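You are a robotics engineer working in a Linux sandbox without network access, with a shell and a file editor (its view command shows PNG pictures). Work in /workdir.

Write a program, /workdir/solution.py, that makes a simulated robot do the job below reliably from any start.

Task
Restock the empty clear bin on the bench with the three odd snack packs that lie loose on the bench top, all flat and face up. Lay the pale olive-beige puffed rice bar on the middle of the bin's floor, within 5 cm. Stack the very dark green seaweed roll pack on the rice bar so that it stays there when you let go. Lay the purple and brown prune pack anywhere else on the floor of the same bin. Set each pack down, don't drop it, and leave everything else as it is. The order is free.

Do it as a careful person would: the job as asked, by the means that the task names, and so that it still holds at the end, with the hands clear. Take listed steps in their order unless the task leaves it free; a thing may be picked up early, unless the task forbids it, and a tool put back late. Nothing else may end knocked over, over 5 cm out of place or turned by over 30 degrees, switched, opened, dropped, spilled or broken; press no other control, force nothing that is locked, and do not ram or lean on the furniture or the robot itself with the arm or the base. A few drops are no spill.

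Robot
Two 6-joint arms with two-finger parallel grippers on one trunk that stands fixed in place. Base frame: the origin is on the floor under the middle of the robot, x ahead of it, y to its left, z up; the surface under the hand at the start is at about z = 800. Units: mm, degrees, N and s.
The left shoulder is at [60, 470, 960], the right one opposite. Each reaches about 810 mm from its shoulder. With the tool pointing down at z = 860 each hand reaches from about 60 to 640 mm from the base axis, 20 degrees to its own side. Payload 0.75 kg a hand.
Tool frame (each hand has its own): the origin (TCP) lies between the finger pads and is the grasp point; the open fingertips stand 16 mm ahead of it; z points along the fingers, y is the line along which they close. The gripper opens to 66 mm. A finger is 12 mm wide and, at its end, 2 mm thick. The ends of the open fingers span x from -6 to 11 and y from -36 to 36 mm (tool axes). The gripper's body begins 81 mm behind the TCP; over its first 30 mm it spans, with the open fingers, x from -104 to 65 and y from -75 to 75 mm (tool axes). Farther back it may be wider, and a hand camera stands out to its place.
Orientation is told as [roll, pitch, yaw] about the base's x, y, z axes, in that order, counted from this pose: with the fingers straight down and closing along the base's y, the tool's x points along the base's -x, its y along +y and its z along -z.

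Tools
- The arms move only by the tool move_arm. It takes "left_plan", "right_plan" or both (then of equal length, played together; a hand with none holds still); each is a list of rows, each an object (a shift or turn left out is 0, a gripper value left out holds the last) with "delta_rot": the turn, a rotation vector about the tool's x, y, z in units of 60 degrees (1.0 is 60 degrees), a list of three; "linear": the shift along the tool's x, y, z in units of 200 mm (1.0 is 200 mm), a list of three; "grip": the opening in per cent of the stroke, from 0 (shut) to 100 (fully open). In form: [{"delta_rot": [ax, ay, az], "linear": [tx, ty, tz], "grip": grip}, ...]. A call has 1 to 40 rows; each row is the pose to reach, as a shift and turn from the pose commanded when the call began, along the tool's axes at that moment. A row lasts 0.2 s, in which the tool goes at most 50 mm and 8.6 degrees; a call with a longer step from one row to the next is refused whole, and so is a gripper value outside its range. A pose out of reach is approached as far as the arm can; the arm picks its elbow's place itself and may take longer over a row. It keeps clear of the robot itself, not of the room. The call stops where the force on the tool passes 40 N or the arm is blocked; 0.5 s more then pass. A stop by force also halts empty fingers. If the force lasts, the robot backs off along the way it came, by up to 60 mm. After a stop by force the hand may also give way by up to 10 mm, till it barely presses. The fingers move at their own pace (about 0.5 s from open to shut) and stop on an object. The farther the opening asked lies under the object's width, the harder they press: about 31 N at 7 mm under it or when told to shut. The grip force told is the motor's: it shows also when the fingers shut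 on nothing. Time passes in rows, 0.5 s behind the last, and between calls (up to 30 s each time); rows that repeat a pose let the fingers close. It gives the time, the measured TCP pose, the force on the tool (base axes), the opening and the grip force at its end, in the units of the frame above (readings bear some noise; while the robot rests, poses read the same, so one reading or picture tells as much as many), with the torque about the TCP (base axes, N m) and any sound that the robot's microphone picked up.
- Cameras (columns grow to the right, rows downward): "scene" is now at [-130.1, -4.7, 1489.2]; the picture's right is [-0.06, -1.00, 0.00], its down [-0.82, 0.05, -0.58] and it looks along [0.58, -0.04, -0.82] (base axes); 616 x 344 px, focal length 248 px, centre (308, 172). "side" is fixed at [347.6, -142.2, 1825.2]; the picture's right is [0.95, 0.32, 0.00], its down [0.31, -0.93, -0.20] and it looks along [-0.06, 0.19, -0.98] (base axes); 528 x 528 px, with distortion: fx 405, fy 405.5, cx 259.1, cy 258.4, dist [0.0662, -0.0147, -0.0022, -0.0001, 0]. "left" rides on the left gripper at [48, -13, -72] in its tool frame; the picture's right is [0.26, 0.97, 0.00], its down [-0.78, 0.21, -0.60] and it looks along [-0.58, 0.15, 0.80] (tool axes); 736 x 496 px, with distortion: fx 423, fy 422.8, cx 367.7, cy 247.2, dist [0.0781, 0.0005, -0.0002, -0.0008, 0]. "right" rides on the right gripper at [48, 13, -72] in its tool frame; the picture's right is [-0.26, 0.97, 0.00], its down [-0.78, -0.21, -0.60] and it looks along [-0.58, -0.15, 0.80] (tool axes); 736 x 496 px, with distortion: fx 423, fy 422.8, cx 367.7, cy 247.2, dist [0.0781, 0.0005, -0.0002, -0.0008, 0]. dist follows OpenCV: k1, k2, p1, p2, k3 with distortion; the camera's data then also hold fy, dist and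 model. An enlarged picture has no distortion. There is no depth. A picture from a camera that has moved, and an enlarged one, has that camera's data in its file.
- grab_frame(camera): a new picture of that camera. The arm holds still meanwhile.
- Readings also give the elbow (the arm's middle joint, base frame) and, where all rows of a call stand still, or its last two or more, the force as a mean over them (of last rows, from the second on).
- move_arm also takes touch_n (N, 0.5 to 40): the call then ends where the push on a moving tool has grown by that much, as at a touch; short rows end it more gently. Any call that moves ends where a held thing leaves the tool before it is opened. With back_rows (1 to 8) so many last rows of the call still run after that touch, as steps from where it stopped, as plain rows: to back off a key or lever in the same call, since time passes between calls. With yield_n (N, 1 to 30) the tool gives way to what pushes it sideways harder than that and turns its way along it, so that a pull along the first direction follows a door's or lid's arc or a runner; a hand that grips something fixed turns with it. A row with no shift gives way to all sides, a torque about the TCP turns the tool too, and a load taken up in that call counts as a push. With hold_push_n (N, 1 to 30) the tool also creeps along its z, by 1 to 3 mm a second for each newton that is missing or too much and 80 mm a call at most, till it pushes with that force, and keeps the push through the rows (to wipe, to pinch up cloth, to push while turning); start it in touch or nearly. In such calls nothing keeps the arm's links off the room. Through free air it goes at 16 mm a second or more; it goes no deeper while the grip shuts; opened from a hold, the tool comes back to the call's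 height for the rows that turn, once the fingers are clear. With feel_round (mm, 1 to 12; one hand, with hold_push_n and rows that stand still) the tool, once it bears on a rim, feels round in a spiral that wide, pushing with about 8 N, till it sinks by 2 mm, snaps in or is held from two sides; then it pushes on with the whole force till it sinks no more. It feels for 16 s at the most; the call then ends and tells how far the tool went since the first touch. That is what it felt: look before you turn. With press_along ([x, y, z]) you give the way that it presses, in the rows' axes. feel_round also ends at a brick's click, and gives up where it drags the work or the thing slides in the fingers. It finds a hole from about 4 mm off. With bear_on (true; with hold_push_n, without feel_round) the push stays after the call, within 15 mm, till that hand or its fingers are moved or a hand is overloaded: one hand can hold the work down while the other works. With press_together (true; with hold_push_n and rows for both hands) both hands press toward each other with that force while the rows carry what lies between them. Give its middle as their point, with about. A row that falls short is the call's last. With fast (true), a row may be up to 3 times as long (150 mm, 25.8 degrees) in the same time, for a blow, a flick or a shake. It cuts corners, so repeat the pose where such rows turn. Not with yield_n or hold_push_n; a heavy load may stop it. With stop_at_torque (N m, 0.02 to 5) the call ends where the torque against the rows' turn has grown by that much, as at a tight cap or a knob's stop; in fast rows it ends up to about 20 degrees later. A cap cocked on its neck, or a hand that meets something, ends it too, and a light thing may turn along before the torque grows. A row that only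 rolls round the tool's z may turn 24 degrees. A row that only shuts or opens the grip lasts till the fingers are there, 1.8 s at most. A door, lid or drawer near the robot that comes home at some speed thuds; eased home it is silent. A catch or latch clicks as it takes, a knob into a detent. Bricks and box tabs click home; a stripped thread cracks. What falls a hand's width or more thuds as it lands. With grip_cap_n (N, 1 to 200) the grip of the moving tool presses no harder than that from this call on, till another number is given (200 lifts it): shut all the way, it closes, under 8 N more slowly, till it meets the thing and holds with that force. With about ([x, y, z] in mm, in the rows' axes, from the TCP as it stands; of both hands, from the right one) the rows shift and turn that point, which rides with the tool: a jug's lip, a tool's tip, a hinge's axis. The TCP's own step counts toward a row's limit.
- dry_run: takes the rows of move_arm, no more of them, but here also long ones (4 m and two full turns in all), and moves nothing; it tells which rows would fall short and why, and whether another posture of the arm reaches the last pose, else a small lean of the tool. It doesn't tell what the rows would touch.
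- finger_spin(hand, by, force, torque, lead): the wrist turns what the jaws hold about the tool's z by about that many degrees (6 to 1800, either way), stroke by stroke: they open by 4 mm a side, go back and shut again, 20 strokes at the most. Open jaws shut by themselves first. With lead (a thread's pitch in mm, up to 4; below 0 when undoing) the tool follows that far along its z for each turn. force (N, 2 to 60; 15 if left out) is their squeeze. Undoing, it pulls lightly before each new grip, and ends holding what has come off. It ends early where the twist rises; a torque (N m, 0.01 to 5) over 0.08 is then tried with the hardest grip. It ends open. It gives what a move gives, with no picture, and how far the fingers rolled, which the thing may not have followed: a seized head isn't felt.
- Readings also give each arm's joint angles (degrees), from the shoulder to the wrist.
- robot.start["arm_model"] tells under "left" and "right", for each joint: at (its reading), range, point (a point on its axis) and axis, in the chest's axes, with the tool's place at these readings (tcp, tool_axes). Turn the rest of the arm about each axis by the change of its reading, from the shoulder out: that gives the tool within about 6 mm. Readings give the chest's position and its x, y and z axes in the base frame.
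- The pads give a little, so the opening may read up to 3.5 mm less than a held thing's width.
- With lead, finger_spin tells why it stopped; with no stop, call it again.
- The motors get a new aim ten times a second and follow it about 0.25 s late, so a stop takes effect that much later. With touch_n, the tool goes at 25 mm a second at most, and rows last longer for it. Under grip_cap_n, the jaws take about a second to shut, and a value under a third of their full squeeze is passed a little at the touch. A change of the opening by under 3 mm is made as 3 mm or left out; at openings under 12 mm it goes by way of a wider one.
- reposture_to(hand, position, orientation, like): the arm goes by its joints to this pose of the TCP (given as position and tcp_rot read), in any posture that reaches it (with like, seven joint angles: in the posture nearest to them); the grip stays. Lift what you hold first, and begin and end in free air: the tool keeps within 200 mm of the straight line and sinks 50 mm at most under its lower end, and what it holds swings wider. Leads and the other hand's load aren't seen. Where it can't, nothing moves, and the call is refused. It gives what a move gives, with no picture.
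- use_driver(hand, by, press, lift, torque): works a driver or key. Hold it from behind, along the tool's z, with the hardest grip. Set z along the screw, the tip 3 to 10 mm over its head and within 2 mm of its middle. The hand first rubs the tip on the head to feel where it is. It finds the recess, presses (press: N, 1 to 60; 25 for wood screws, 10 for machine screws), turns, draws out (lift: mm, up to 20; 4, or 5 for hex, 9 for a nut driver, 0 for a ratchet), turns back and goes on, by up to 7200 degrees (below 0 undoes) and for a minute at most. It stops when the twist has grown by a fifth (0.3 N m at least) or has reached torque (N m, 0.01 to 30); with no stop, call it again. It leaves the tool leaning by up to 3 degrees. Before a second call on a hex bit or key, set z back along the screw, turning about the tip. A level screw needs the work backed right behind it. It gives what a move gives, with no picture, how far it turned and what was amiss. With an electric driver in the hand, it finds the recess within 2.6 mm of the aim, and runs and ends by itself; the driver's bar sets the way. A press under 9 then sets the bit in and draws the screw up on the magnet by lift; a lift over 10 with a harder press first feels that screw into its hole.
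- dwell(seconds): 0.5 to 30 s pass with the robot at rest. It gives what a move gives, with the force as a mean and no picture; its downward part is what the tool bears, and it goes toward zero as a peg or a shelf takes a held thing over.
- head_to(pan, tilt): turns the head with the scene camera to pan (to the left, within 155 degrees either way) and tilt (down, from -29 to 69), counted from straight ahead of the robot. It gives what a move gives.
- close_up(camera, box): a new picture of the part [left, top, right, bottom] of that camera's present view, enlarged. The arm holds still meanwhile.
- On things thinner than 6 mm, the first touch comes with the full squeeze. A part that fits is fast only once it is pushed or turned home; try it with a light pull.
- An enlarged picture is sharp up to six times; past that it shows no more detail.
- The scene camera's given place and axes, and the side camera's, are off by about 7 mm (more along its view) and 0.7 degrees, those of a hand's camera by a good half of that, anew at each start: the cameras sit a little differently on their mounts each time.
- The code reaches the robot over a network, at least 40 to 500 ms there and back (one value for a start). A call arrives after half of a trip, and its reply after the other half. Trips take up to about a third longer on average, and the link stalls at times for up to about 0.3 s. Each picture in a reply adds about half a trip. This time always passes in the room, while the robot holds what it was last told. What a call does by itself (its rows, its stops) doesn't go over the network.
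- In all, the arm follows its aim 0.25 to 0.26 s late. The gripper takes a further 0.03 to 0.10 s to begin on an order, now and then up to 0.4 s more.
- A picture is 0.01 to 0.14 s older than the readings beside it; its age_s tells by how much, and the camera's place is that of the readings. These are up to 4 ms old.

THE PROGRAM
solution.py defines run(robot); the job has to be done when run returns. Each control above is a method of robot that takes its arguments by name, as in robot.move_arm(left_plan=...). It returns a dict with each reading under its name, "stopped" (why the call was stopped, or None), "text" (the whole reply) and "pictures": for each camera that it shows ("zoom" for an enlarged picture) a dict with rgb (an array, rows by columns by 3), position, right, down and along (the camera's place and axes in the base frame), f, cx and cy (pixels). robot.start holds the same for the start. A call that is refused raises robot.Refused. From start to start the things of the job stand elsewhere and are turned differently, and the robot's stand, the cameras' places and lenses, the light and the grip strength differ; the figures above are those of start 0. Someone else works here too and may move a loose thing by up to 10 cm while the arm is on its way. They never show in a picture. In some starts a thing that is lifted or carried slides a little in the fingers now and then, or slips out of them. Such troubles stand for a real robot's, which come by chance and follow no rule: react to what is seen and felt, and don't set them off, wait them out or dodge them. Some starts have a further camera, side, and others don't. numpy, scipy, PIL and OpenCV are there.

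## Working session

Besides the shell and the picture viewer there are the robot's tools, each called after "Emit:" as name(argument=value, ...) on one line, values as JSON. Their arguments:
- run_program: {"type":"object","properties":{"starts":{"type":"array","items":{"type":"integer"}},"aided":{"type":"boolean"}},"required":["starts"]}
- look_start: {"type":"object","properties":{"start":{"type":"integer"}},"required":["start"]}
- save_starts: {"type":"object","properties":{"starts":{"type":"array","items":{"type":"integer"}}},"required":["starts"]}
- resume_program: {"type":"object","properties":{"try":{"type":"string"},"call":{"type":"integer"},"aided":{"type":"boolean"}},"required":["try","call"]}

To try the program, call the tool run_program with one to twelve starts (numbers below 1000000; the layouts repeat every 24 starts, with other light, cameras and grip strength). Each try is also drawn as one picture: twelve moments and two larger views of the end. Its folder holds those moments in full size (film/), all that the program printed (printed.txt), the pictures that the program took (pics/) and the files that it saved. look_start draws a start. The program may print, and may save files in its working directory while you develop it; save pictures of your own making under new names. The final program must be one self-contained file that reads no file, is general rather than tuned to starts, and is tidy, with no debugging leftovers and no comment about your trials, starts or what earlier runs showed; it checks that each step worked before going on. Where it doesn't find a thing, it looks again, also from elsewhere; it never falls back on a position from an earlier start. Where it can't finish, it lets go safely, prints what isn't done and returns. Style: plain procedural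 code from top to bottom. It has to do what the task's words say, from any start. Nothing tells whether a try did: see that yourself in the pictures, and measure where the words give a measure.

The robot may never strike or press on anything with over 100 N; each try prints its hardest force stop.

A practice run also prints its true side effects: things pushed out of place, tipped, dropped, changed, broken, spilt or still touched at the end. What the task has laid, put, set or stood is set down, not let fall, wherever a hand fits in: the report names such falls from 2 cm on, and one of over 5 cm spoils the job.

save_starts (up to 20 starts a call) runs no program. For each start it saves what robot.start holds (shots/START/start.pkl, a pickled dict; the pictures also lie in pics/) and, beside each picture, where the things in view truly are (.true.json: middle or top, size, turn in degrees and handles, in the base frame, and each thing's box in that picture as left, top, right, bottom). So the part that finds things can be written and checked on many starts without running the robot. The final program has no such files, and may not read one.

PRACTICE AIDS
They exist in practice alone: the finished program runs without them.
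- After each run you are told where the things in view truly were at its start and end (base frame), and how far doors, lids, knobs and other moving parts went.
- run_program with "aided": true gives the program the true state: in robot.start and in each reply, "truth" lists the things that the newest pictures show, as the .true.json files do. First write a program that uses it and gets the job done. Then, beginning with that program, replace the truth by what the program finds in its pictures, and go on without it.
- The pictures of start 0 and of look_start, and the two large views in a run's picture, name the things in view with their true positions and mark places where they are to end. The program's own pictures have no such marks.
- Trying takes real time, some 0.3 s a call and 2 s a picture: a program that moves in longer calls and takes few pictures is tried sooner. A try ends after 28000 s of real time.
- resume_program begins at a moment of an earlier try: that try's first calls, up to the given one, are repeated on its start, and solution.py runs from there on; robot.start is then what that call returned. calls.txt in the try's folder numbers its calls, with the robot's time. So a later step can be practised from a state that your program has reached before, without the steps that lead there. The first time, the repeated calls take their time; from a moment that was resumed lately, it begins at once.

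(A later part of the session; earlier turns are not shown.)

```bash
cd /workdir && wc -l src.py && cat src.py
```

```text
943 src.py
"""Restocks the empty clear bin: rice bar in the middle, seaweed pack on top of it, prune pack beside them.

The program looks over the bench, does the first thing that is still amiss, and looks again, until all is in place.
Units are mm and degrees. A hand's pose is x, y, z, roll, lean, yaw; a pack is x, y, z, yaw, tilt; the bin is x, y, yaw.
"""
import itertools

import cv2
import numpy as np
from scipy import ndimage
from scipy.spatial.transform import Rotation

BENCH_Z = 800.0
FLOOR_Z = BENCH_Z + 4
BIN_HALF = (158, 108)
PACK_SIZE = {'rice': (104, 58, 28), 'seaweed': (104, 58, 22), 'prune': (104, 56, 22)}
PACK_HALF = (52, 29)
WAIST = {'rice': 2.0, 'seaweed': 2.1, 'prune': 1.1}
# Mean and spread of each pack's main colour and of its mark, against the bench, as tones() gives them.
PRINT = {'rice': (((-0.5, 0.03, -0.22), (0.25, 0.04, 0.07)), ((-0.25, -0.01, -0.04), (0.25, 0.04, 0.07))),
         'seaweed': (((-1.15, -0.05, -0.18), (0.35, 0.04, 0.09)), ((-0.8, -0.07, -0.6), (0.35, 0.05, 0.2))),
         'prune': (((-0.68, 0.16, -0.07), (0.3, 0.06, 0.08)), ((-0.6, 0.18, 0.27), (0.3, 0.08, 0.11)))}
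STACK_RISE = 23.0

SHOULDER = {'left': np.array([60, 470, 960.0]), 'right': np.array([60, -470, 960.0])}
PARK = {'left': (300, 470, 1070, 0, 0, 0), 'right': (280, -440, 1090, 0, 0, 0)}
REACH, WRIST = 590.0, 200.0
OPEN, HOLD = 66.0, 44.0  # the packs are soft: a set opening carries them, a set force would crush them
TIP_GAP = 5.5
TRAVEL_Z = 975.0
LEANS = (-10, 0, 10, 20, 30, 40)
TURNS = np.arange(0, 360, 15)
UP = np.array([0, 0, 1.0])
CLUTTER_CORNER, CLUTTER_CELL = np.array([150, -600, BENCH_Z]), np.array([6, 6, 30])


# Geometry

def wrap(degrees):
    return (degrees + 180) % 360 - 180


def turn(axis, degrees):
    return Rotation.from_euler(axis, degrees, degrees=True).as_matrix()


def tool_axes(pose):
    """Lean tips the top of the tool toward its own x."""
    return turn('yxz', [-pose[4], pose[3], pose[5]]) @ np.diag([-1.0, 1, -1])


def bearing(hand, places):
    d = np.asarray(places)[..., :2] - SHOULDER[hand][:2]
    return np.degrees(np.arctan2(d[..., 1], d[..., 0]))


def unwound(hand, pose):
    """The same pose with its yaw counted from the arm's own direction, so that the wrist never winds up."""
    return np.r_[pose[:5], bearing(hand, pose) + wrap(pose[5] - bearing(hand, pose))]


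def raised(pose, z):
    return np.r_[pose[:2], z, pose[3:]]


def backed(pose, distance):
    return np.r_[pose[:3] - distance * tool_axes(pose)[:, 2], pose[3:]]


def from_bin(job, points):
    return np.asarray(points) @ turn('z', job['bin'][2]).T + [*job['bin'][:2], BENCH_Z]


def bin_local(job, places):
    return (np.asarray(places)[..., :2] - job['bin'][:2]) @ turn('z', job['bin'][2])[:2, :2]


def in_bin(job, places):
    return np.all(np.abs(bin_local(job, places)) < BIN_HALF, axis=-1)


def gap_to_box(points, box, half, top, side=1):
    """Least room (negative for a clash) between sets of points and an upright box at (x, y, yaw).

    With side -1 the points belong inside its walls. Room in height counts more, since it is better known."""
    local = (points[..., :2] - np.float32(box[:2])) @ np.float32(turn('z', box[2])[:2, :2])
    over_x, over_y = np.abs(local[..., 0]) - half[0], np.abs(local[..., 1]) - half[1]
    level = side * (np.hypot(np.maximum(over_x, 0), np.maximum(over_y, 0)) + np.minimum(np.maximum(over_x, over_y), 0))
    above = 1.6 * (points[..., 2] - (top(local) if callable(top) else top))
    return (np.hypot(np.maximum(level, 0), np.maximum(above, 0)) + np.minimum(np.maximum(level, above), 0)).min(-1)


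def wall_top(local):
    return BENCH_Z + np.where((local[..., 0] < -120) & (np.abs(local[..., 1]) < 85), 95, 125)


def gap_to_pack(points, pack):
    return gap_to_box(points, pack[[0, 1, 3]], PACK_HALF, pack[2] + 12)


def pack_rim(pack):
    return pack_outline('rice')[0][1::3, 0] @ turn('z', pack[3]).T + pack[:3]


def gap_between(pack, other):
    """The room between two packs as seen from above."""
    grid = np.array(list(itertools.product(np.linspace(-52, 52, 9), np.linspace(-28, 28, 5), [0])))
    return gap_to_box(grid @ turn('z', pack[3]).T + pack[:3], other[[0, 1, 3]], PACK_HALF, np.inf)


# Shapes

def pillow(name, u, v, pinch=0.0):
    """Points on a pack's upper face in its own frame, for u and v from -1 to 1. Fingers pinch its waist."""
    length, width, height = PACK_SIZE[name]
    half = width / 2 - WAIST[name] * (1 - u * u) - pinch * np.exp(-(u / 0.4) ** 2)
    rise = np.maximum(1 - np.abs(u / 0.88) ** 3, 0) ** 0.75 * (1 - np.abs(v) ** 2.5) ** 0.6
    return np.stack([u * (length / 2 - 0.7), v * half, rise * height / 2], -1)


def pack_outline(name, pinch=0.0):
    """For places round a pack's seam: the points that may form its silhouette there, and the seam's direction."""
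    long, short = np.linspace(-0.95, 0.95, 22), np.linspace(-0.9, 0.9, 12)
    u = np.r_[long, np.ones(12), -long, -np.ones(12)][:, None]
    v = np.r_[-np.ones(22), short, np.ones(22), -short][:, None]
    inward, end = np.array([1, 0.93, 0.85, 0.75, 0.6]), np.abs(u) == 1
    upper = pillow(name, u * np.where(end, inward, 1), v * np.where(end, 1, inward), pinch)
    ahead = np.repeat([(1, 0, 0), (0, 1, 0), (-1, 0, 0), (0, -1, 0)], [22, 12, 22, 12], 0)
    return np.concatenate([upper, upper * [1, 1, -1]], 1), ahead


def print_regions(name, u, v):
    """Where a pack's main colour and its mark lie, for places u, v (mm) on it."""
    body = (np.abs(u) < 51) & (np.abs(v) < 27)
    mark = {'rice': (np.abs(u) < 20) & (np.abs(v) < 13), 'seaweed': np.hypot((u - 28) / 12, v / 17) < 1,
            'prune': (u > 6) & (u < 45)}[name]
    return body & ~mark, body & mark


def finger_corners(opening, side):
    corners = np.array([(-14.8, 36.3, -20), (-2.5, 33, 16), (7.4, 33, 16), (7.4, 35.5, 16), (14.7, 51.6, -20)])
    return (corners + [0, (opening - OPEN) / 2, 0]) * [1, side, 1]


def finger_outline():
    """The open fingers' silhouette as the hand's camera sees it, in the tool frame."""
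    rim, ahead = [], []
    for side in (1, -1):
        corners = finger_corners(OPEN, side)[::side]
        for a, b in zip(corners, corners[1:]):
            if np.linalg.norm(b - a) > 5:
                rim += list(np.linspace(a, b, 14)[1:-1])
                ahead += [(a - b) / np.linalg.norm(b - a)] * 12
    return np.array(rim)[:, None], np.array(ahead)


def hand_hull(hand):
    """Points along the edges of the open gripper, its cameras and its wrist, in the tool frame."""
    eye = -13 if hand == 'left' else 13
    edges = []
    for x, y, z in (((-22, 20), (-75, 75), (-71, -98)), ((45, 65), (eye - 10, eye + 10), (-66, -92)),
                    ((-104, -60), (-22, 22), (-92, -145)), ((-35, 35), (-35, 35), (-135, -230))):
        corners = list(itertools.product(x, y, z))
        edges += [(a, b) for a, b in itertools.combinations(corners, 2) if np.not_equal(a, b).sum() == 1]
    for sx, sy in itertools.product((1, -1), (1, -1)):
        knee = (15 * sx, 52 * sy, -20)
        edges += [((2 + 5 * sx, 36 * sy, 16), knee), (knee, (22 * sx, 62 * sy, -71))]
    points = np.vstack([np.linspace(a, b, int(np.linalg.norm(np.subtract(a, b)) / 30) + 2) for a, b in edges])
    return np.unique(points.round(), axis=0)


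def bin_wires():
    """Points on the bin's rims and upright edges, their directions and their wires' numbers. Its x points to the back."""
    wires = [[(-158, -108, 95), (-158, 108, 95)], [(158, -108, 125), (158, 108, 125)]]
    for y in (-108, 108):
        wires += [[(158, y, 125), (0, y, 125)],
                  [(0, y, 125), (-120, y, 125), (-140, y, 120), (-153, y, 109), (-158, y, 95)],
                  [(-158, y, 95), (-158, y, 0)], [(158, y, 125), (158, y, 0)]]
    points, ahead, number = [], [], []
    for k, wire in enumerate(wires):
        for a, b in zip(np.array(wire, float), np.array(wire[1:], float)):
            count = int(np.linalg.norm(b - a) / 14) + 1
            points += [a + (b - a) * (i + 0.5) / count for i in range(count)]
            ahead += [(b - a) / np.linalg.norm(b - a)] * count
            number += [k] * count
    return np.array(points), np.array(ahead), np.array(number)


# Reading pictures

def project(cam, points):
    """Pixel places (column, row) of points."""
    d = np.asarray(points, float) - cam['position']
    depth = np.maximum(d @ cam['along'], 1.0)
    x, y = d @ cam['right'] / depth, d @ cam['down'] / depth
    if 'dist' in cam:
        k1, k2, p1, p2 = cam['dist'][:4]
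        r2 = np.minimum(x * x + y * y, 4.0)
        gain = 1 + k1 * r2 + k2 * r2 * r2
        x, y = x * gain + 2 * p1 * x * y + p2 * (r2 + 2 * x * x), y * gain + p1 * (r2 + 2 * y * y) + 2 * p2 * x * y
    return np.stack([cam['cx'] + cam['f'] * x, cam['cy'] + cam.get('fy', cam['f']) * y], -1) - 0.5


def along_ray(cam, point, z):
    """The point at height z that the camera sees in the same place."""
    return cam['position'] + (point - cam['position']) * (z - cam['position'][2]) / (point[2] - cam['position'][2])


def moved_camera(cam, rot, pos):
    return dict(cam, position=rot @ cam['position'] + pos, **{k: rot @ cam[k] for k in ('right', 'down', 'along')})


def sample(image, pixels):
    return cv2.remap(np.float32(image), np.float32(pixels), None, cv2.INTER_LINEAR)


def tones(cam, blur=1.0):
    """Log brightness, red over green and blue over green; the light only adds a constant to each."""
    r, g, b = np.log(cv2.GaussianBlur(np.float32(cam['rgb']), (0, 0), blur) + 5).transpose(2, 0, 1)
    return np.dstack([(r + g + b) / 3, r - g, b - g])


def bench_tone(colours):
    return np.median(colours[colours[:, 0] >= np.percentile(colours[:, 0], 60)], 0)


def silhouette(cam, points, grow=0):
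    mask = np.zeros(cam['rgb'].shape[:2], np.uint8)
    cv2.fillConvexPoly(mask, cv2.convexHull(np.int32(project(cam, np.reshape(points, (-1, 3))).round())), 1)
    return cv2.dilate(mask, np.ones((2 * grow + 1, 2 * grow + 1)))


def pack_silhouette(cam, name, pack, grow=0):
    return silhouette(cam, pack_outline(name)[0] @ turn('z', pack[3]).T + pack[:3], grow)


def fit_outline(cam, inside, usable, rim, ahead, pose, start, slack, reach):
    """Moves a rigid outline onto the border of the region 'inside', seeking 'reach' pixels to either side.

    A pose is a rotation matrix and a position here; slack (mm, degrees) holds it near the pose 'start'.
    Returns the pose, the share of the visible outline that lies on a border, and the share that is visible."""
    planes = tones(cam) * [1, 3, 3]
    steps = np.arange(-reach - 8, reach + 9)
    rot, pos = pose
    for spread in (reach / 2, reach / 4, 3, 1.5):
        world = rim @ rot.T + pos
        pixels = project(cam, world)
        along = project(cam, world[:, 0] + ahead @ rot.T) - pixels[:, 0]
        normal = np.c_[-along[:, 1], along[:, 0]] / np.linalg.norm(along, axis=1, keepdims=True)
        outermost = np.arange(len(rim)), np.einsum('nkj,nj->nk', pixels, normal).argmax(1)
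        world, pixels = world[outermost], pixels[outermost]
        moved = [world + e for e in np.eye(3)] + [world + np.cross(np.radians(e), world - pos) for e in np.eye(3)]
        slope = np.stack([((project(cam, m) - pixels) * normal).sum(1) for m in moved], 1)
        line = pixels[:, None] + steps[:, None] * normal[:, None]
        seen = ndimage.minimum_filter1d(sample(usable, line), 7) > 0.9
        sharp = np.linalg.norm(np.gradient(sample(planes, line), axis=1), axis=2)
        drop = ndimage.correlate1d(sample(inside, line), np.r_[np.ones(8), 0, -np.ones(8)] / 8)
        border = np.maximum(drop, 0) ** 2 * sharp / (sharp + 0.06) * seen
        off = np.r_[pos - start[1], Rotation.from_matrix(rot @ start[0].T).as_rotvec(degrees=True)]
        change = np.zeros(6)
        for _ in range(8):
            weight = border * np.exp(-0.5 * ((steps - (slope @ change)[:, None]) / spread) ** 2)
            aim = weight @ steps / (weight.sum(1) + 1e-9)
            trust = weight.sum(1) / (weight.sum(1) + 0.2) / (2 * spread) ** 2
            change = np.linalg.solve(slope.T * trust @ slope + np.diag(1 / np.square(slack)),
                                     slope.T @ (trust * aim) - off / np.square(slack))
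        rot, pos = Rotation.from_rotvec(change[3:], degrees=True).as_matrix() @ rot, pos + change[:3]
    shown = seen[:, len(steps) // 2]
    return (rot, pos), (weight.sum(1)[shown] > 0.2).sum() / max(shown.sum(), 1), shown.mean()


def fit_pack(cam, usable, name, pose, slack, pinch=0.0):
    """Fits a pack's outline, telling the pack from what lies round it by the colours of this very picture."""
    rim, ahead = pack_outline(name, pinch)
    cells = np.int32(np.clip((tones(cam, 1.5) - [1.5, -1.2, -1.4]) / [0.2, 0.06, 0.06], 0, 39)) @ [1600, 40, 1]
    start = pose
    for margin in (8, 3):
        scale = cam['f'] / max((pose[1] - cam['position']) @ cam['along'], 50)
        mask = silhouette(cam, rim @ pose[0].T + pose[1])
        depth = (cv2.distanceTransform(mask, cv2.DIST_L2, 3) - cv2.distanceTransform(1 - mask, cv2.DIST_L2, 3)) / scale
        own, other = [ndimage.gaussian_filter(np.bincount(cells[zone & (usable > 0)], minlength=40 ** 3)
                                              .reshape(40, 40, 40) / (zone.sum() + 1.0), 0.8).ravel()
                      for zone in (depth > margin / 2 + pinch, (depth < -margin / 2) & (depth > -20))]
        inside = ((own + 1e-7) / (own + other + 2e-7))[cells]
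        pose, fit, shown = fit_outline(cam, inside, usable, rim, ahead, pose, start, slack, int(margin * scale) + 6)
    return pose, fit, shown


def as_pack(rot, pos):
    return np.r_[pos, np.degrees(np.arctan2(rot[1, 0], rot[0, 0])), np.degrees(np.arccos(min(rot[2, 2], 1)))]


def search_pack(cam, usable, name, middle, half, yaws):
    """The best match of a pack's colours within 'half' of the point 'middle': its score and the pack."""
    xs, ys = [middle[k] + np.arange(-half[k] - 66, half[k] + 67, 3.0) for k in (0, 1)]
    grid = np.stack(np.broadcast_arrays(xs[None], ys[:, None], middle[2] + PACK_SIZE[name][2] / 4), -1)
    pixels = project(cam, grid)
    seen = np.float32(sample(usable, pixels) > 0.9)
    best = 0.0, np.r_[middle, 0, 0]
    if seen.sum() < 300:
        return best
    colours = sample(tones(cam, 1.2 * cam['f'] / np.linalg.norm(middle - cam['position'])), pixels)
    colours -= bench_tone(colours[seen > 0])
    likes = [np.float32(seen * np.exp(-0.25 * (((colours - mean) / spread) ** 2).sum(-1))) for mean, spread in PRINT[name]]
    for yaw in yaws:
        u, v = np.tensordot(turn('z', -yaw)[:2, :2], np.meshgrid(np.arange(-66, 67, 3), np.arange(-66, 67, 3)), 1)
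        main, mark = print_regions(name, u, v)
        ring = (np.abs(u) < 62) & (np.abs(v) < 39) & ~((np.abs(u) < 54) & (np.abs(v) < 31))
        in_main, in_mark, shown, in_ring, ring_shown = [
            cv2.matchTemplate(image, np.float32(region), cv2.TM_CCORR) for image, region in
            ((likes[0], main), (likes[1], mark), (seen, main | mark), (likes[0], ring), (seen, ring))]
< truncated lines 314-624 >
...m, min(aim[2] + 35, TRAVEL_Z))], 12)
                                      and move(job, hand, [raised(aim, TRAVEL_Z)], 30)):
            return True
    return False


def travel(job, hand, pose):
    """Over all things to the place above a pose."""
    return rise(job, hand) and move(job, hand, [raised(pose, max(pose[2], TRAVEL_Z))])


def park(job, hand):
    for _ in range(2):
        if np.abs(job['aim'][hand] - PARK[hand]).max() > 1 and rise(job, hand):
            aim = job['aim'][hand]
            move(job, hand, [raised(aim, max(aim[2], TRAVEL_Z + 40)), PARK[hand]])


# Looking

def zoom(job, place, focal):
    """An enlarged picture of the scene camera round a place, with this focal length."""
    cam = job['scene']
    size = np.array(cam['rgb'].shape[1::-1])
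    half = size / 2 * min(cam['f'] / focal, 1)
    middle = np.clip(project(cam, place) + 0.5, half, size - half)
    return job['robot'].close_up(camera='scene', box=[*(middle - half), *(middle + half)])['pictures']['zoom']


def aim_head(job, pan):
    job['read'] = job['robot'].head_to(pan=pan, tilt=54)
    job['scene'] = job['robot'].grab_frame(camera='scene')['pictures']['scene']


def hand_view(job, hand):
    """A picture of the hand's camera with its place in the tool frame, and the pixels that the fingers leave free.

    The camera's true seat is found from the open fingers, the only thing that is dark in all its pictures."""
    rest(job)
    rgb = job['robot'].grab_frame(camera=hand)['pictures'][hand]['rgb']
    opening = job['read'][hand + '_grip_width']
    if opening > OPEN - 1:
        given, straight = job['given'][hand], (np.eye(3), np.zeros(3))
        given['rgb'] = np.maximum(given['rgb'], rgb)
        light = tones(given)[..., 0]
        (rot, pos), fit, _ = fit_outline(given, light < np.percentile(light, 20) + 0.7, np.ones_like(light),
                                         *finger_outline(), straight, straight, [5, 5, 5, 0.3, 0.3, 0.3], 50)
        if fit >= job['eye'][hand].get('fit', 0) - 0.02:
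            job['eye'][hand] = dict(moved_camera(given, rot.T, -pos @ rot), fit=fit)
    cam = dict(job['eye'][hand], rgb=rgb)
    usable = np.ones(rgb.shape[:2], np.uint8)
    for side in (1, -1):
        c = finger_corners(opening, side)
        usable &= 1 - silhouette(cam, [*c, c[1] + (c[0] - c[1]) * 1.7, c[3] + (c[4] - c[3]) * 2.1], 3)
    return cam, usable


def look_close(job, hand, name, pack, radius, yaws=(-10, -5, 0, 5, 10)):
    """Where the hand's camera sees a pack that should be near the given place, by this arm's own readings, or None."""
    cam, usable = hand_view(job, hand)
    here = read_pose(job, hand)
    cam = moved_camera(cam, tool_axes(here), here[:3])
    job['bench tone'] = bench_tone(tones(cam)[usable > 0][::20])
    score, rough = search_pack(cam, usable, name, pack[:3], (radius, radius), pack[3] + np.array(yaws))
    tilt = 4 + pack[4] / 2
    pose, fit, shown = fit_pack(cam, usable, name, (turn('z', rough[3]), rough[:3]), [15, 15, 8, tilt, tilt, 10])
    note(job, 'close', name, f'{score:.2f} {fit:.2f} {shown:.2f} eye {job["eye"][hand].get("fit", 0):.2f}', (as_pack(*pose) - pack).round(1), pic=(cam, name, pose))
    return as_pack(*pose) if score > 0.22 and fit > 0.7 and shown > 0.4 else None


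def look_held(job, hand, name, held):
    """The held pack's pose in the tool frame, or None if it is no longer between the fingers."""
    cam, usable = hand_view(job, hand)
    pinch = PACK_SIZE[name][1] / 2 - WAIST[name] - HOLD / 2
    pose, fit, shown = fit_pack(cam, usable, name, held, [10, 2, 6, 6, 15, 6], pinch)
    between = silhouette(cam, [(x, y, 5) for x in (-12, 14) for y in (-16, 16)]) > 0
    colours = tones(cam, 2)[between] - job['bench tone']
    like = np.max([np.exp(-0.125 * (((colours - mean) / spread) ** 2).sum(-1)) for mean, spread in PRINT[name]], 0).mean()
    note(job, 'held', name, f'{fit:.2f} {shown:.2f} like {like:.2f}', (pose[1] - held[1]).round(1), Rotation.from_matrix(pose[0] @ held[0].T).as_rotvec(degrees=True).round(), job['read'][hand + '_grip_width'], pic=(cam, name, pose), truth=name)
    return pose if fit > 0.55 else held if like > 0.5 else None


def find_bin(job):
    """Finds the bin, or follows it if it is known. False if it isn't seen."""
    if 'bin' in job:
        cam = zoom(job, np.r_[job['bin'][:2], 850], 560)
        score, found = search_bin(cam, job['bin'][:2], (105, 105), job['bin'][2] + np.arange(-15, 16, 3))
    else:
        cam = zoom(job, (410, 20, 850), 520)
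        score, found = search_bin(cam, (415, 20), (126, 238), np.arange(-90, 90, 3))
    note(job, 'bin', round(score, 2), found.round(1), pic=(cam, 'bin', (turn('z', found[2]), np.r_[found[:2], BENCH_Z])), truth='bin')
    if score < 0.72:
        return False
    if 'bin' in job and np.linalg.norm(found[:2] - job['bin'][:2]) < 4 and abs(wrap(found[2] - job['bin'][2])) < 2:
        return True
    for pack in job['packs'].values():
        if in_bin(job, pack):
            pack[:2] = found[:2] + turn('z', found[2])[:2, :2] @ bin_local(job, pack)
            pack[3] += found[2] - job['bin'][2]
    job['bin'] = found
    return True


def scene_usable(job, cam, hiding):
    usable = 1 - silhouette(cam, from_bin(job, [(-162, y, z) for y in (-40, 40) for z in (33, 92)]))
    for name, pack in hiding.items():
        usable &= 1 - pack_silhouette(cam, name, pack, 1)
    return usable


def measure_pack(job, name, rough, hiding):
    """A pack as an enlarged picture of the scene camera shows it near a rough place, or None."""
    cam = zoom(job, rough[:3], 1300)
    usable = scene_usable(job, cam, hiding)
    level = (FLOOR_Z if in_bin(job, rough) else BENCH_Z) + PACK_SIZE[name][2] / 2
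    score, rough = search_pack(cam, usable, name, along_ray(cam, rough[:3], level), (18, 18), range(0, 360, 6))
    pose, fit, shown = fit_pack(cam, usable, name, (turn('z', rough[3]), rough[:3]), [15, 15, 12, 6, 6, 10])
    pack = as_pack(pose[0], along_ray(cam, pose[1], level))
    note(job, 'scene', name, f'{score:.2f} {fit:.2f} {shown:.2f} dz {pose[1][2] - level:.0f}', pack.round(1), pic=(cam, name, pose), truth=name)
    return pack if score > 0.3 and fit > 0.6 and shown > 0.45 else None


def find_pack(job, wide, name, hiding):
    usable = scene_usable(job, wide, hiding)
    for _ in range(3):
        score, rough = search_pack(wide, usable, name, np.array([420, 0, BENCH_Z + 13]), (222, 522), range(0, 360, 8))
        if score < 0.22:
            break
        pack = measure_pack(job, name, rough, hiding)
        if pack is not None:
            return pack
        usable &= 1 - pack_silhouette(wide, name, rough)
    return None


def survey(job, pan):
    """Looks over the bench with the hands out of the way. False if the bin isn't seen."""
    for hand in PARK:
        park(job, hand)
    if job.get('pan') != pan:
        aim_head(job, pan)
        job['pan'] = pan
    if not find_bin(job):
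        return False
    wide, found = zoom(job, (410, 0, BENCH_Z), 430), {}
    for name in ('seaweed', 'prune', 'rice'):
        pack = find_pack(job, wide, name, found)
        if pack is not None:
            found[name] = pack
    rice = job['packs'].get('rice')
    if 'rice' not in found and rice is not None and any(gap_between(pack, rice) < -10 for pack in found.values()):
        found['rice'] = rice
    for name, under in (('seaweed', 'rice'), ('prune', 'rice'), ('seaweed', 'prune')):
        if name in found and under in found and gap_between(found[name], found[under]) < -10:
            top = along_ray(wide, found[name][:3], found[under][2] + STACK_RISE)
            borne = gap_to_box(top[None], found[under][[0, 1, 3]], PACK_HALF, np.inf) < -5
            found[name][:3] = top if borne else (top + found[name][:3]) / 2
    job['packs'] = found
    job['clutter'] = clutter_map(job, wide)
    note(job, 'packs', {k: v.round() for k, v in found.items()}, clutter=wide)
    return True


# Handling

def as_read(job, hand, pack):
    """A pack or spot of the scene camera, as this arm's readings would have it."""
    return pack + job['drift'][hand]


def close_in(job, hand, name, lean, turned, distances):
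    """Comes down on a pack along the fingers, steering by the hand's camera. The pack by the arm's readings, or None."""
    seen = job['packs'][name]
    pack = as_read(job, hand, seen)
    for distance in distances:
        goal = backed(grasp_pose(hand, name, pack, lean, turned), distance)
        if distance == distances[0]:
            arrived = travel(job, hand, goal) and move(job, hand, [goal], 25)
        else:
            arrived = settle(job, hand, goal, 3 if distance > 45 else 1.2)
        pack = look_close(job, hand, name, pack, 36 if distance == distances[0] else 15) if arrived else None
        if pack is None:
            return None
    drift = np.r_[pack[:3] - seen[:3], wrap(pack[3] - seen[3]), 0]
    note(job, 'drift', hand, drift.round(1))
    if np.linalg.norm(drift[:2] - job['drift'][hand][:2]) > 40:
        return None
    job['drift'][hand] = drift
    return pack


def push(job, name, hand, lean, turned, start, end):
    """Slides a pack sideways with both fingertips."""
    pack = close_in(job, hand, name, lean, turned, (95, 55))
    if pack is not None:
        first, last = [grasp_pose(hand, name, pack, lean, turned, ahead) for ahead in (start, end)]
        set_opening(job, hand, 40)
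        if settle(job, hand, backed(first, 35), 2) and settle(job, hand, first, 2, 2, 5):
            move(job, hand, [job['aim'][hand] + last - first], 8)
            move(job, hand, [job['aim'][hand] + (first - last) * 12 / abs(end - start)])
        rise(job, hand)
        set_opening(job, hand, OPEN)


def pick(job, name, hand, lean, turned):
    """Takes a pack across its width and lifts it. Its pose in the tool frame, or None."""
    pack = close_in(job, hand, name, lean, turned, (95, 50, 23))
    if pack is None:
        return None
    goal = grasp_pose(hand, name, pack, lean, turned)
    if not (settle(job, hand, backed(goal, 23), 1.2) and settle(job, hand, goal, 1.5, 2, 4)):
        return None
    here = read_pose(job, hand)
    note(job, 'at grasp', (here - goal).round(1), job['read'][hand + '_ft_force'])
    set_opening(job, hand, HOLD)
    note(job, 'shut', job['read'][hand + '_grip_width'], job['read'][hand + '_finger_force'])
    held = tool_axes(here).T @ turn('z', pack[3]), tool_axes(here).T @ (pack[:3] - here[:3] - 2 * UP)
    held = look_held(job, hand, name, held)
    if held is None or not rise(job, hand):
        return None
    return look_held(job, hand, name, held)


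def lay_pose(job, hand, name, plan, held):
    """The hand's pose that sets the held pack on its spot, with the fingertips still clear of what is under it."""
    *spot, yaw, _ = as_read(job, hand, np.r_[plan['spot'], plan['yaw'], 0])
    pose = np.r_[spot - tool_axes([0, 0, 0, 0, plan['lean'], yaw]) @ held[1] - 2 * UP, 0, plan['lean'], yaw]
    return unwound(hand, raised(pose, max(pose[2], spot[2] + grasp_offset(name, plan['lean'])[2] - 1)))


def still_there(job, goal):
    """Looks whether the bin, and the rice bar in it, are where they were."""
    before = job['bin']
    find_bin(job)
    if goal != 'middle' and 'rice' in job['packs']:
        rice = measure_pack(job, 'rice', job['packs']['rice'], {})
        if rice is not None and np.linalg.norm(rice[:2] - job['packs']['rice'][:2]) > 4:
            job['packs']['rice'] = rice
            return False
    return job['bin'] is before


def lay(job, name, goal, plan, held):
    """Carries the held pack into the bin and sets it down. False if it was lost or the hand was stopped."""
    hand = plan['pick'][1]
    for _ in range(3):
        arrived = travel(job, hand, lay_pose(job, hand, name, plan, held))
        held = look_held(job, hand, name, held)
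        if held is None:
            return False
        if arrived and still_there(job, goal):
            break
        plan = plan_lay(job, name, goal, [plan['pick']])
    pose = lay_pose(job, hand, name, plan, held)
    arrived = travel(job, hand, pose) and move(job, hand, [raised(pose, pose[2] + 40)], 20)
    held = look_held(job, hand, name, held)
    if held is None or not arrived:
        return False
    pose = lay_pose(job, hand, name, plan, held)
    if not settle(job, hand, raised(pose, pose[2] + 14), 1.5):
        return False
    settle(job, hand, pose, 1.5, 2, 3)
    note(job, 'down', (read_pose(job, hand) - pose).round(1), job['read'][hand + '_ft_force'])
    set_opening(job, hand, OPEN)
    return True


def transfer(job, name, goal):
    """One try at bringing a pack to its goal; where the hand doesn't fit round it, it is only slid clear."""
    picks = pick_options(job, name, job['packs'][name])
    plan = plan_lay(job, name, goal, picks) if picks else None
    if plan is None or plan['pick'][0] > 0.15:
        slide = plan_push(job, name)
        note(job, 'push', slide)
        if slide and slide[0] < (1 if plan is None else plan['pick'][0] + 0.1):
            push(job, name, *slide[1:])
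            return
    if plan is None or plan['risk'] > 2:
        return
    hand = plan['pick'][1]
    drift = None
    if goal == 'stack':
        if close_in(job, hand, 'rice', plan['lean'], plan['yaw'] - job['packs']['rice'][3], (100, 60, 42)) is not None:
            drift = job['drift'][hand]
    held = pick(job, name, *plan['pick'][1:])
    if drift is not None:
        job['drift'][hand] = drift
    if held is None or not lay(job, name, goal, plan, held):
        set_opening(job, hand, OPEN)
    rise(job, hand)


def amiss(job):
    """What is still to be done, in order, as (pack, goal)."""
    packs, todo = job['packs'], []
    lies = {name: name in packs and in_bin(job, packs[name]) and packs[name][4] < 20 for name in PACK_SIZE}
    if not (lies['rice'] and np.linalg.norm(bin_local(job, packs['rice'])) < 42):
        todo.append(('rice', 'middle'))
    if not (lies['prune'] and packs['prune'][2] < FLOOR_Z + 15):
        todo.append(('prune', 'aside'))
    if not (lies['seaweed'] and lies['rice'] and np.linalg.norm(packs['seaweed'][:2] - packs['rice'][:2]) < 18):
        todo.append(('seaweed', 'stack'))
    return todo


def run(robot):
    job = {'robot': robot, 'read': robot.start, 'packs': {}, 'aim': {}, 'given': {}, 'eye': {}, 'hull': {}, 'drift': {}}
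    for hand in SHOULDER:
        pose = job['aim'][hand] = read_pose(job, hand)
        job['given'][hand] = moved_camera(robot.start['pictures'][hand], tool_axes(pose).T, -pose[:3] @ tool_axes(pose))
        job['eye'][hand], job['hull'][hand], job['drift'][hand] = dict(job['given'][hand]), hand_hull(hand), np.zeros(5)
    for _ in range(8):
        if not survey(job, 0):
            break
        todo = amiss(job)
        note(job, 'TODO', todo)
        if not todo or todo[0][0] not in job['packs']:
            break
        transfer(job, *todo[0])
    for hand in PARK:
        park(job, hand)
    print(amiss(job))
```

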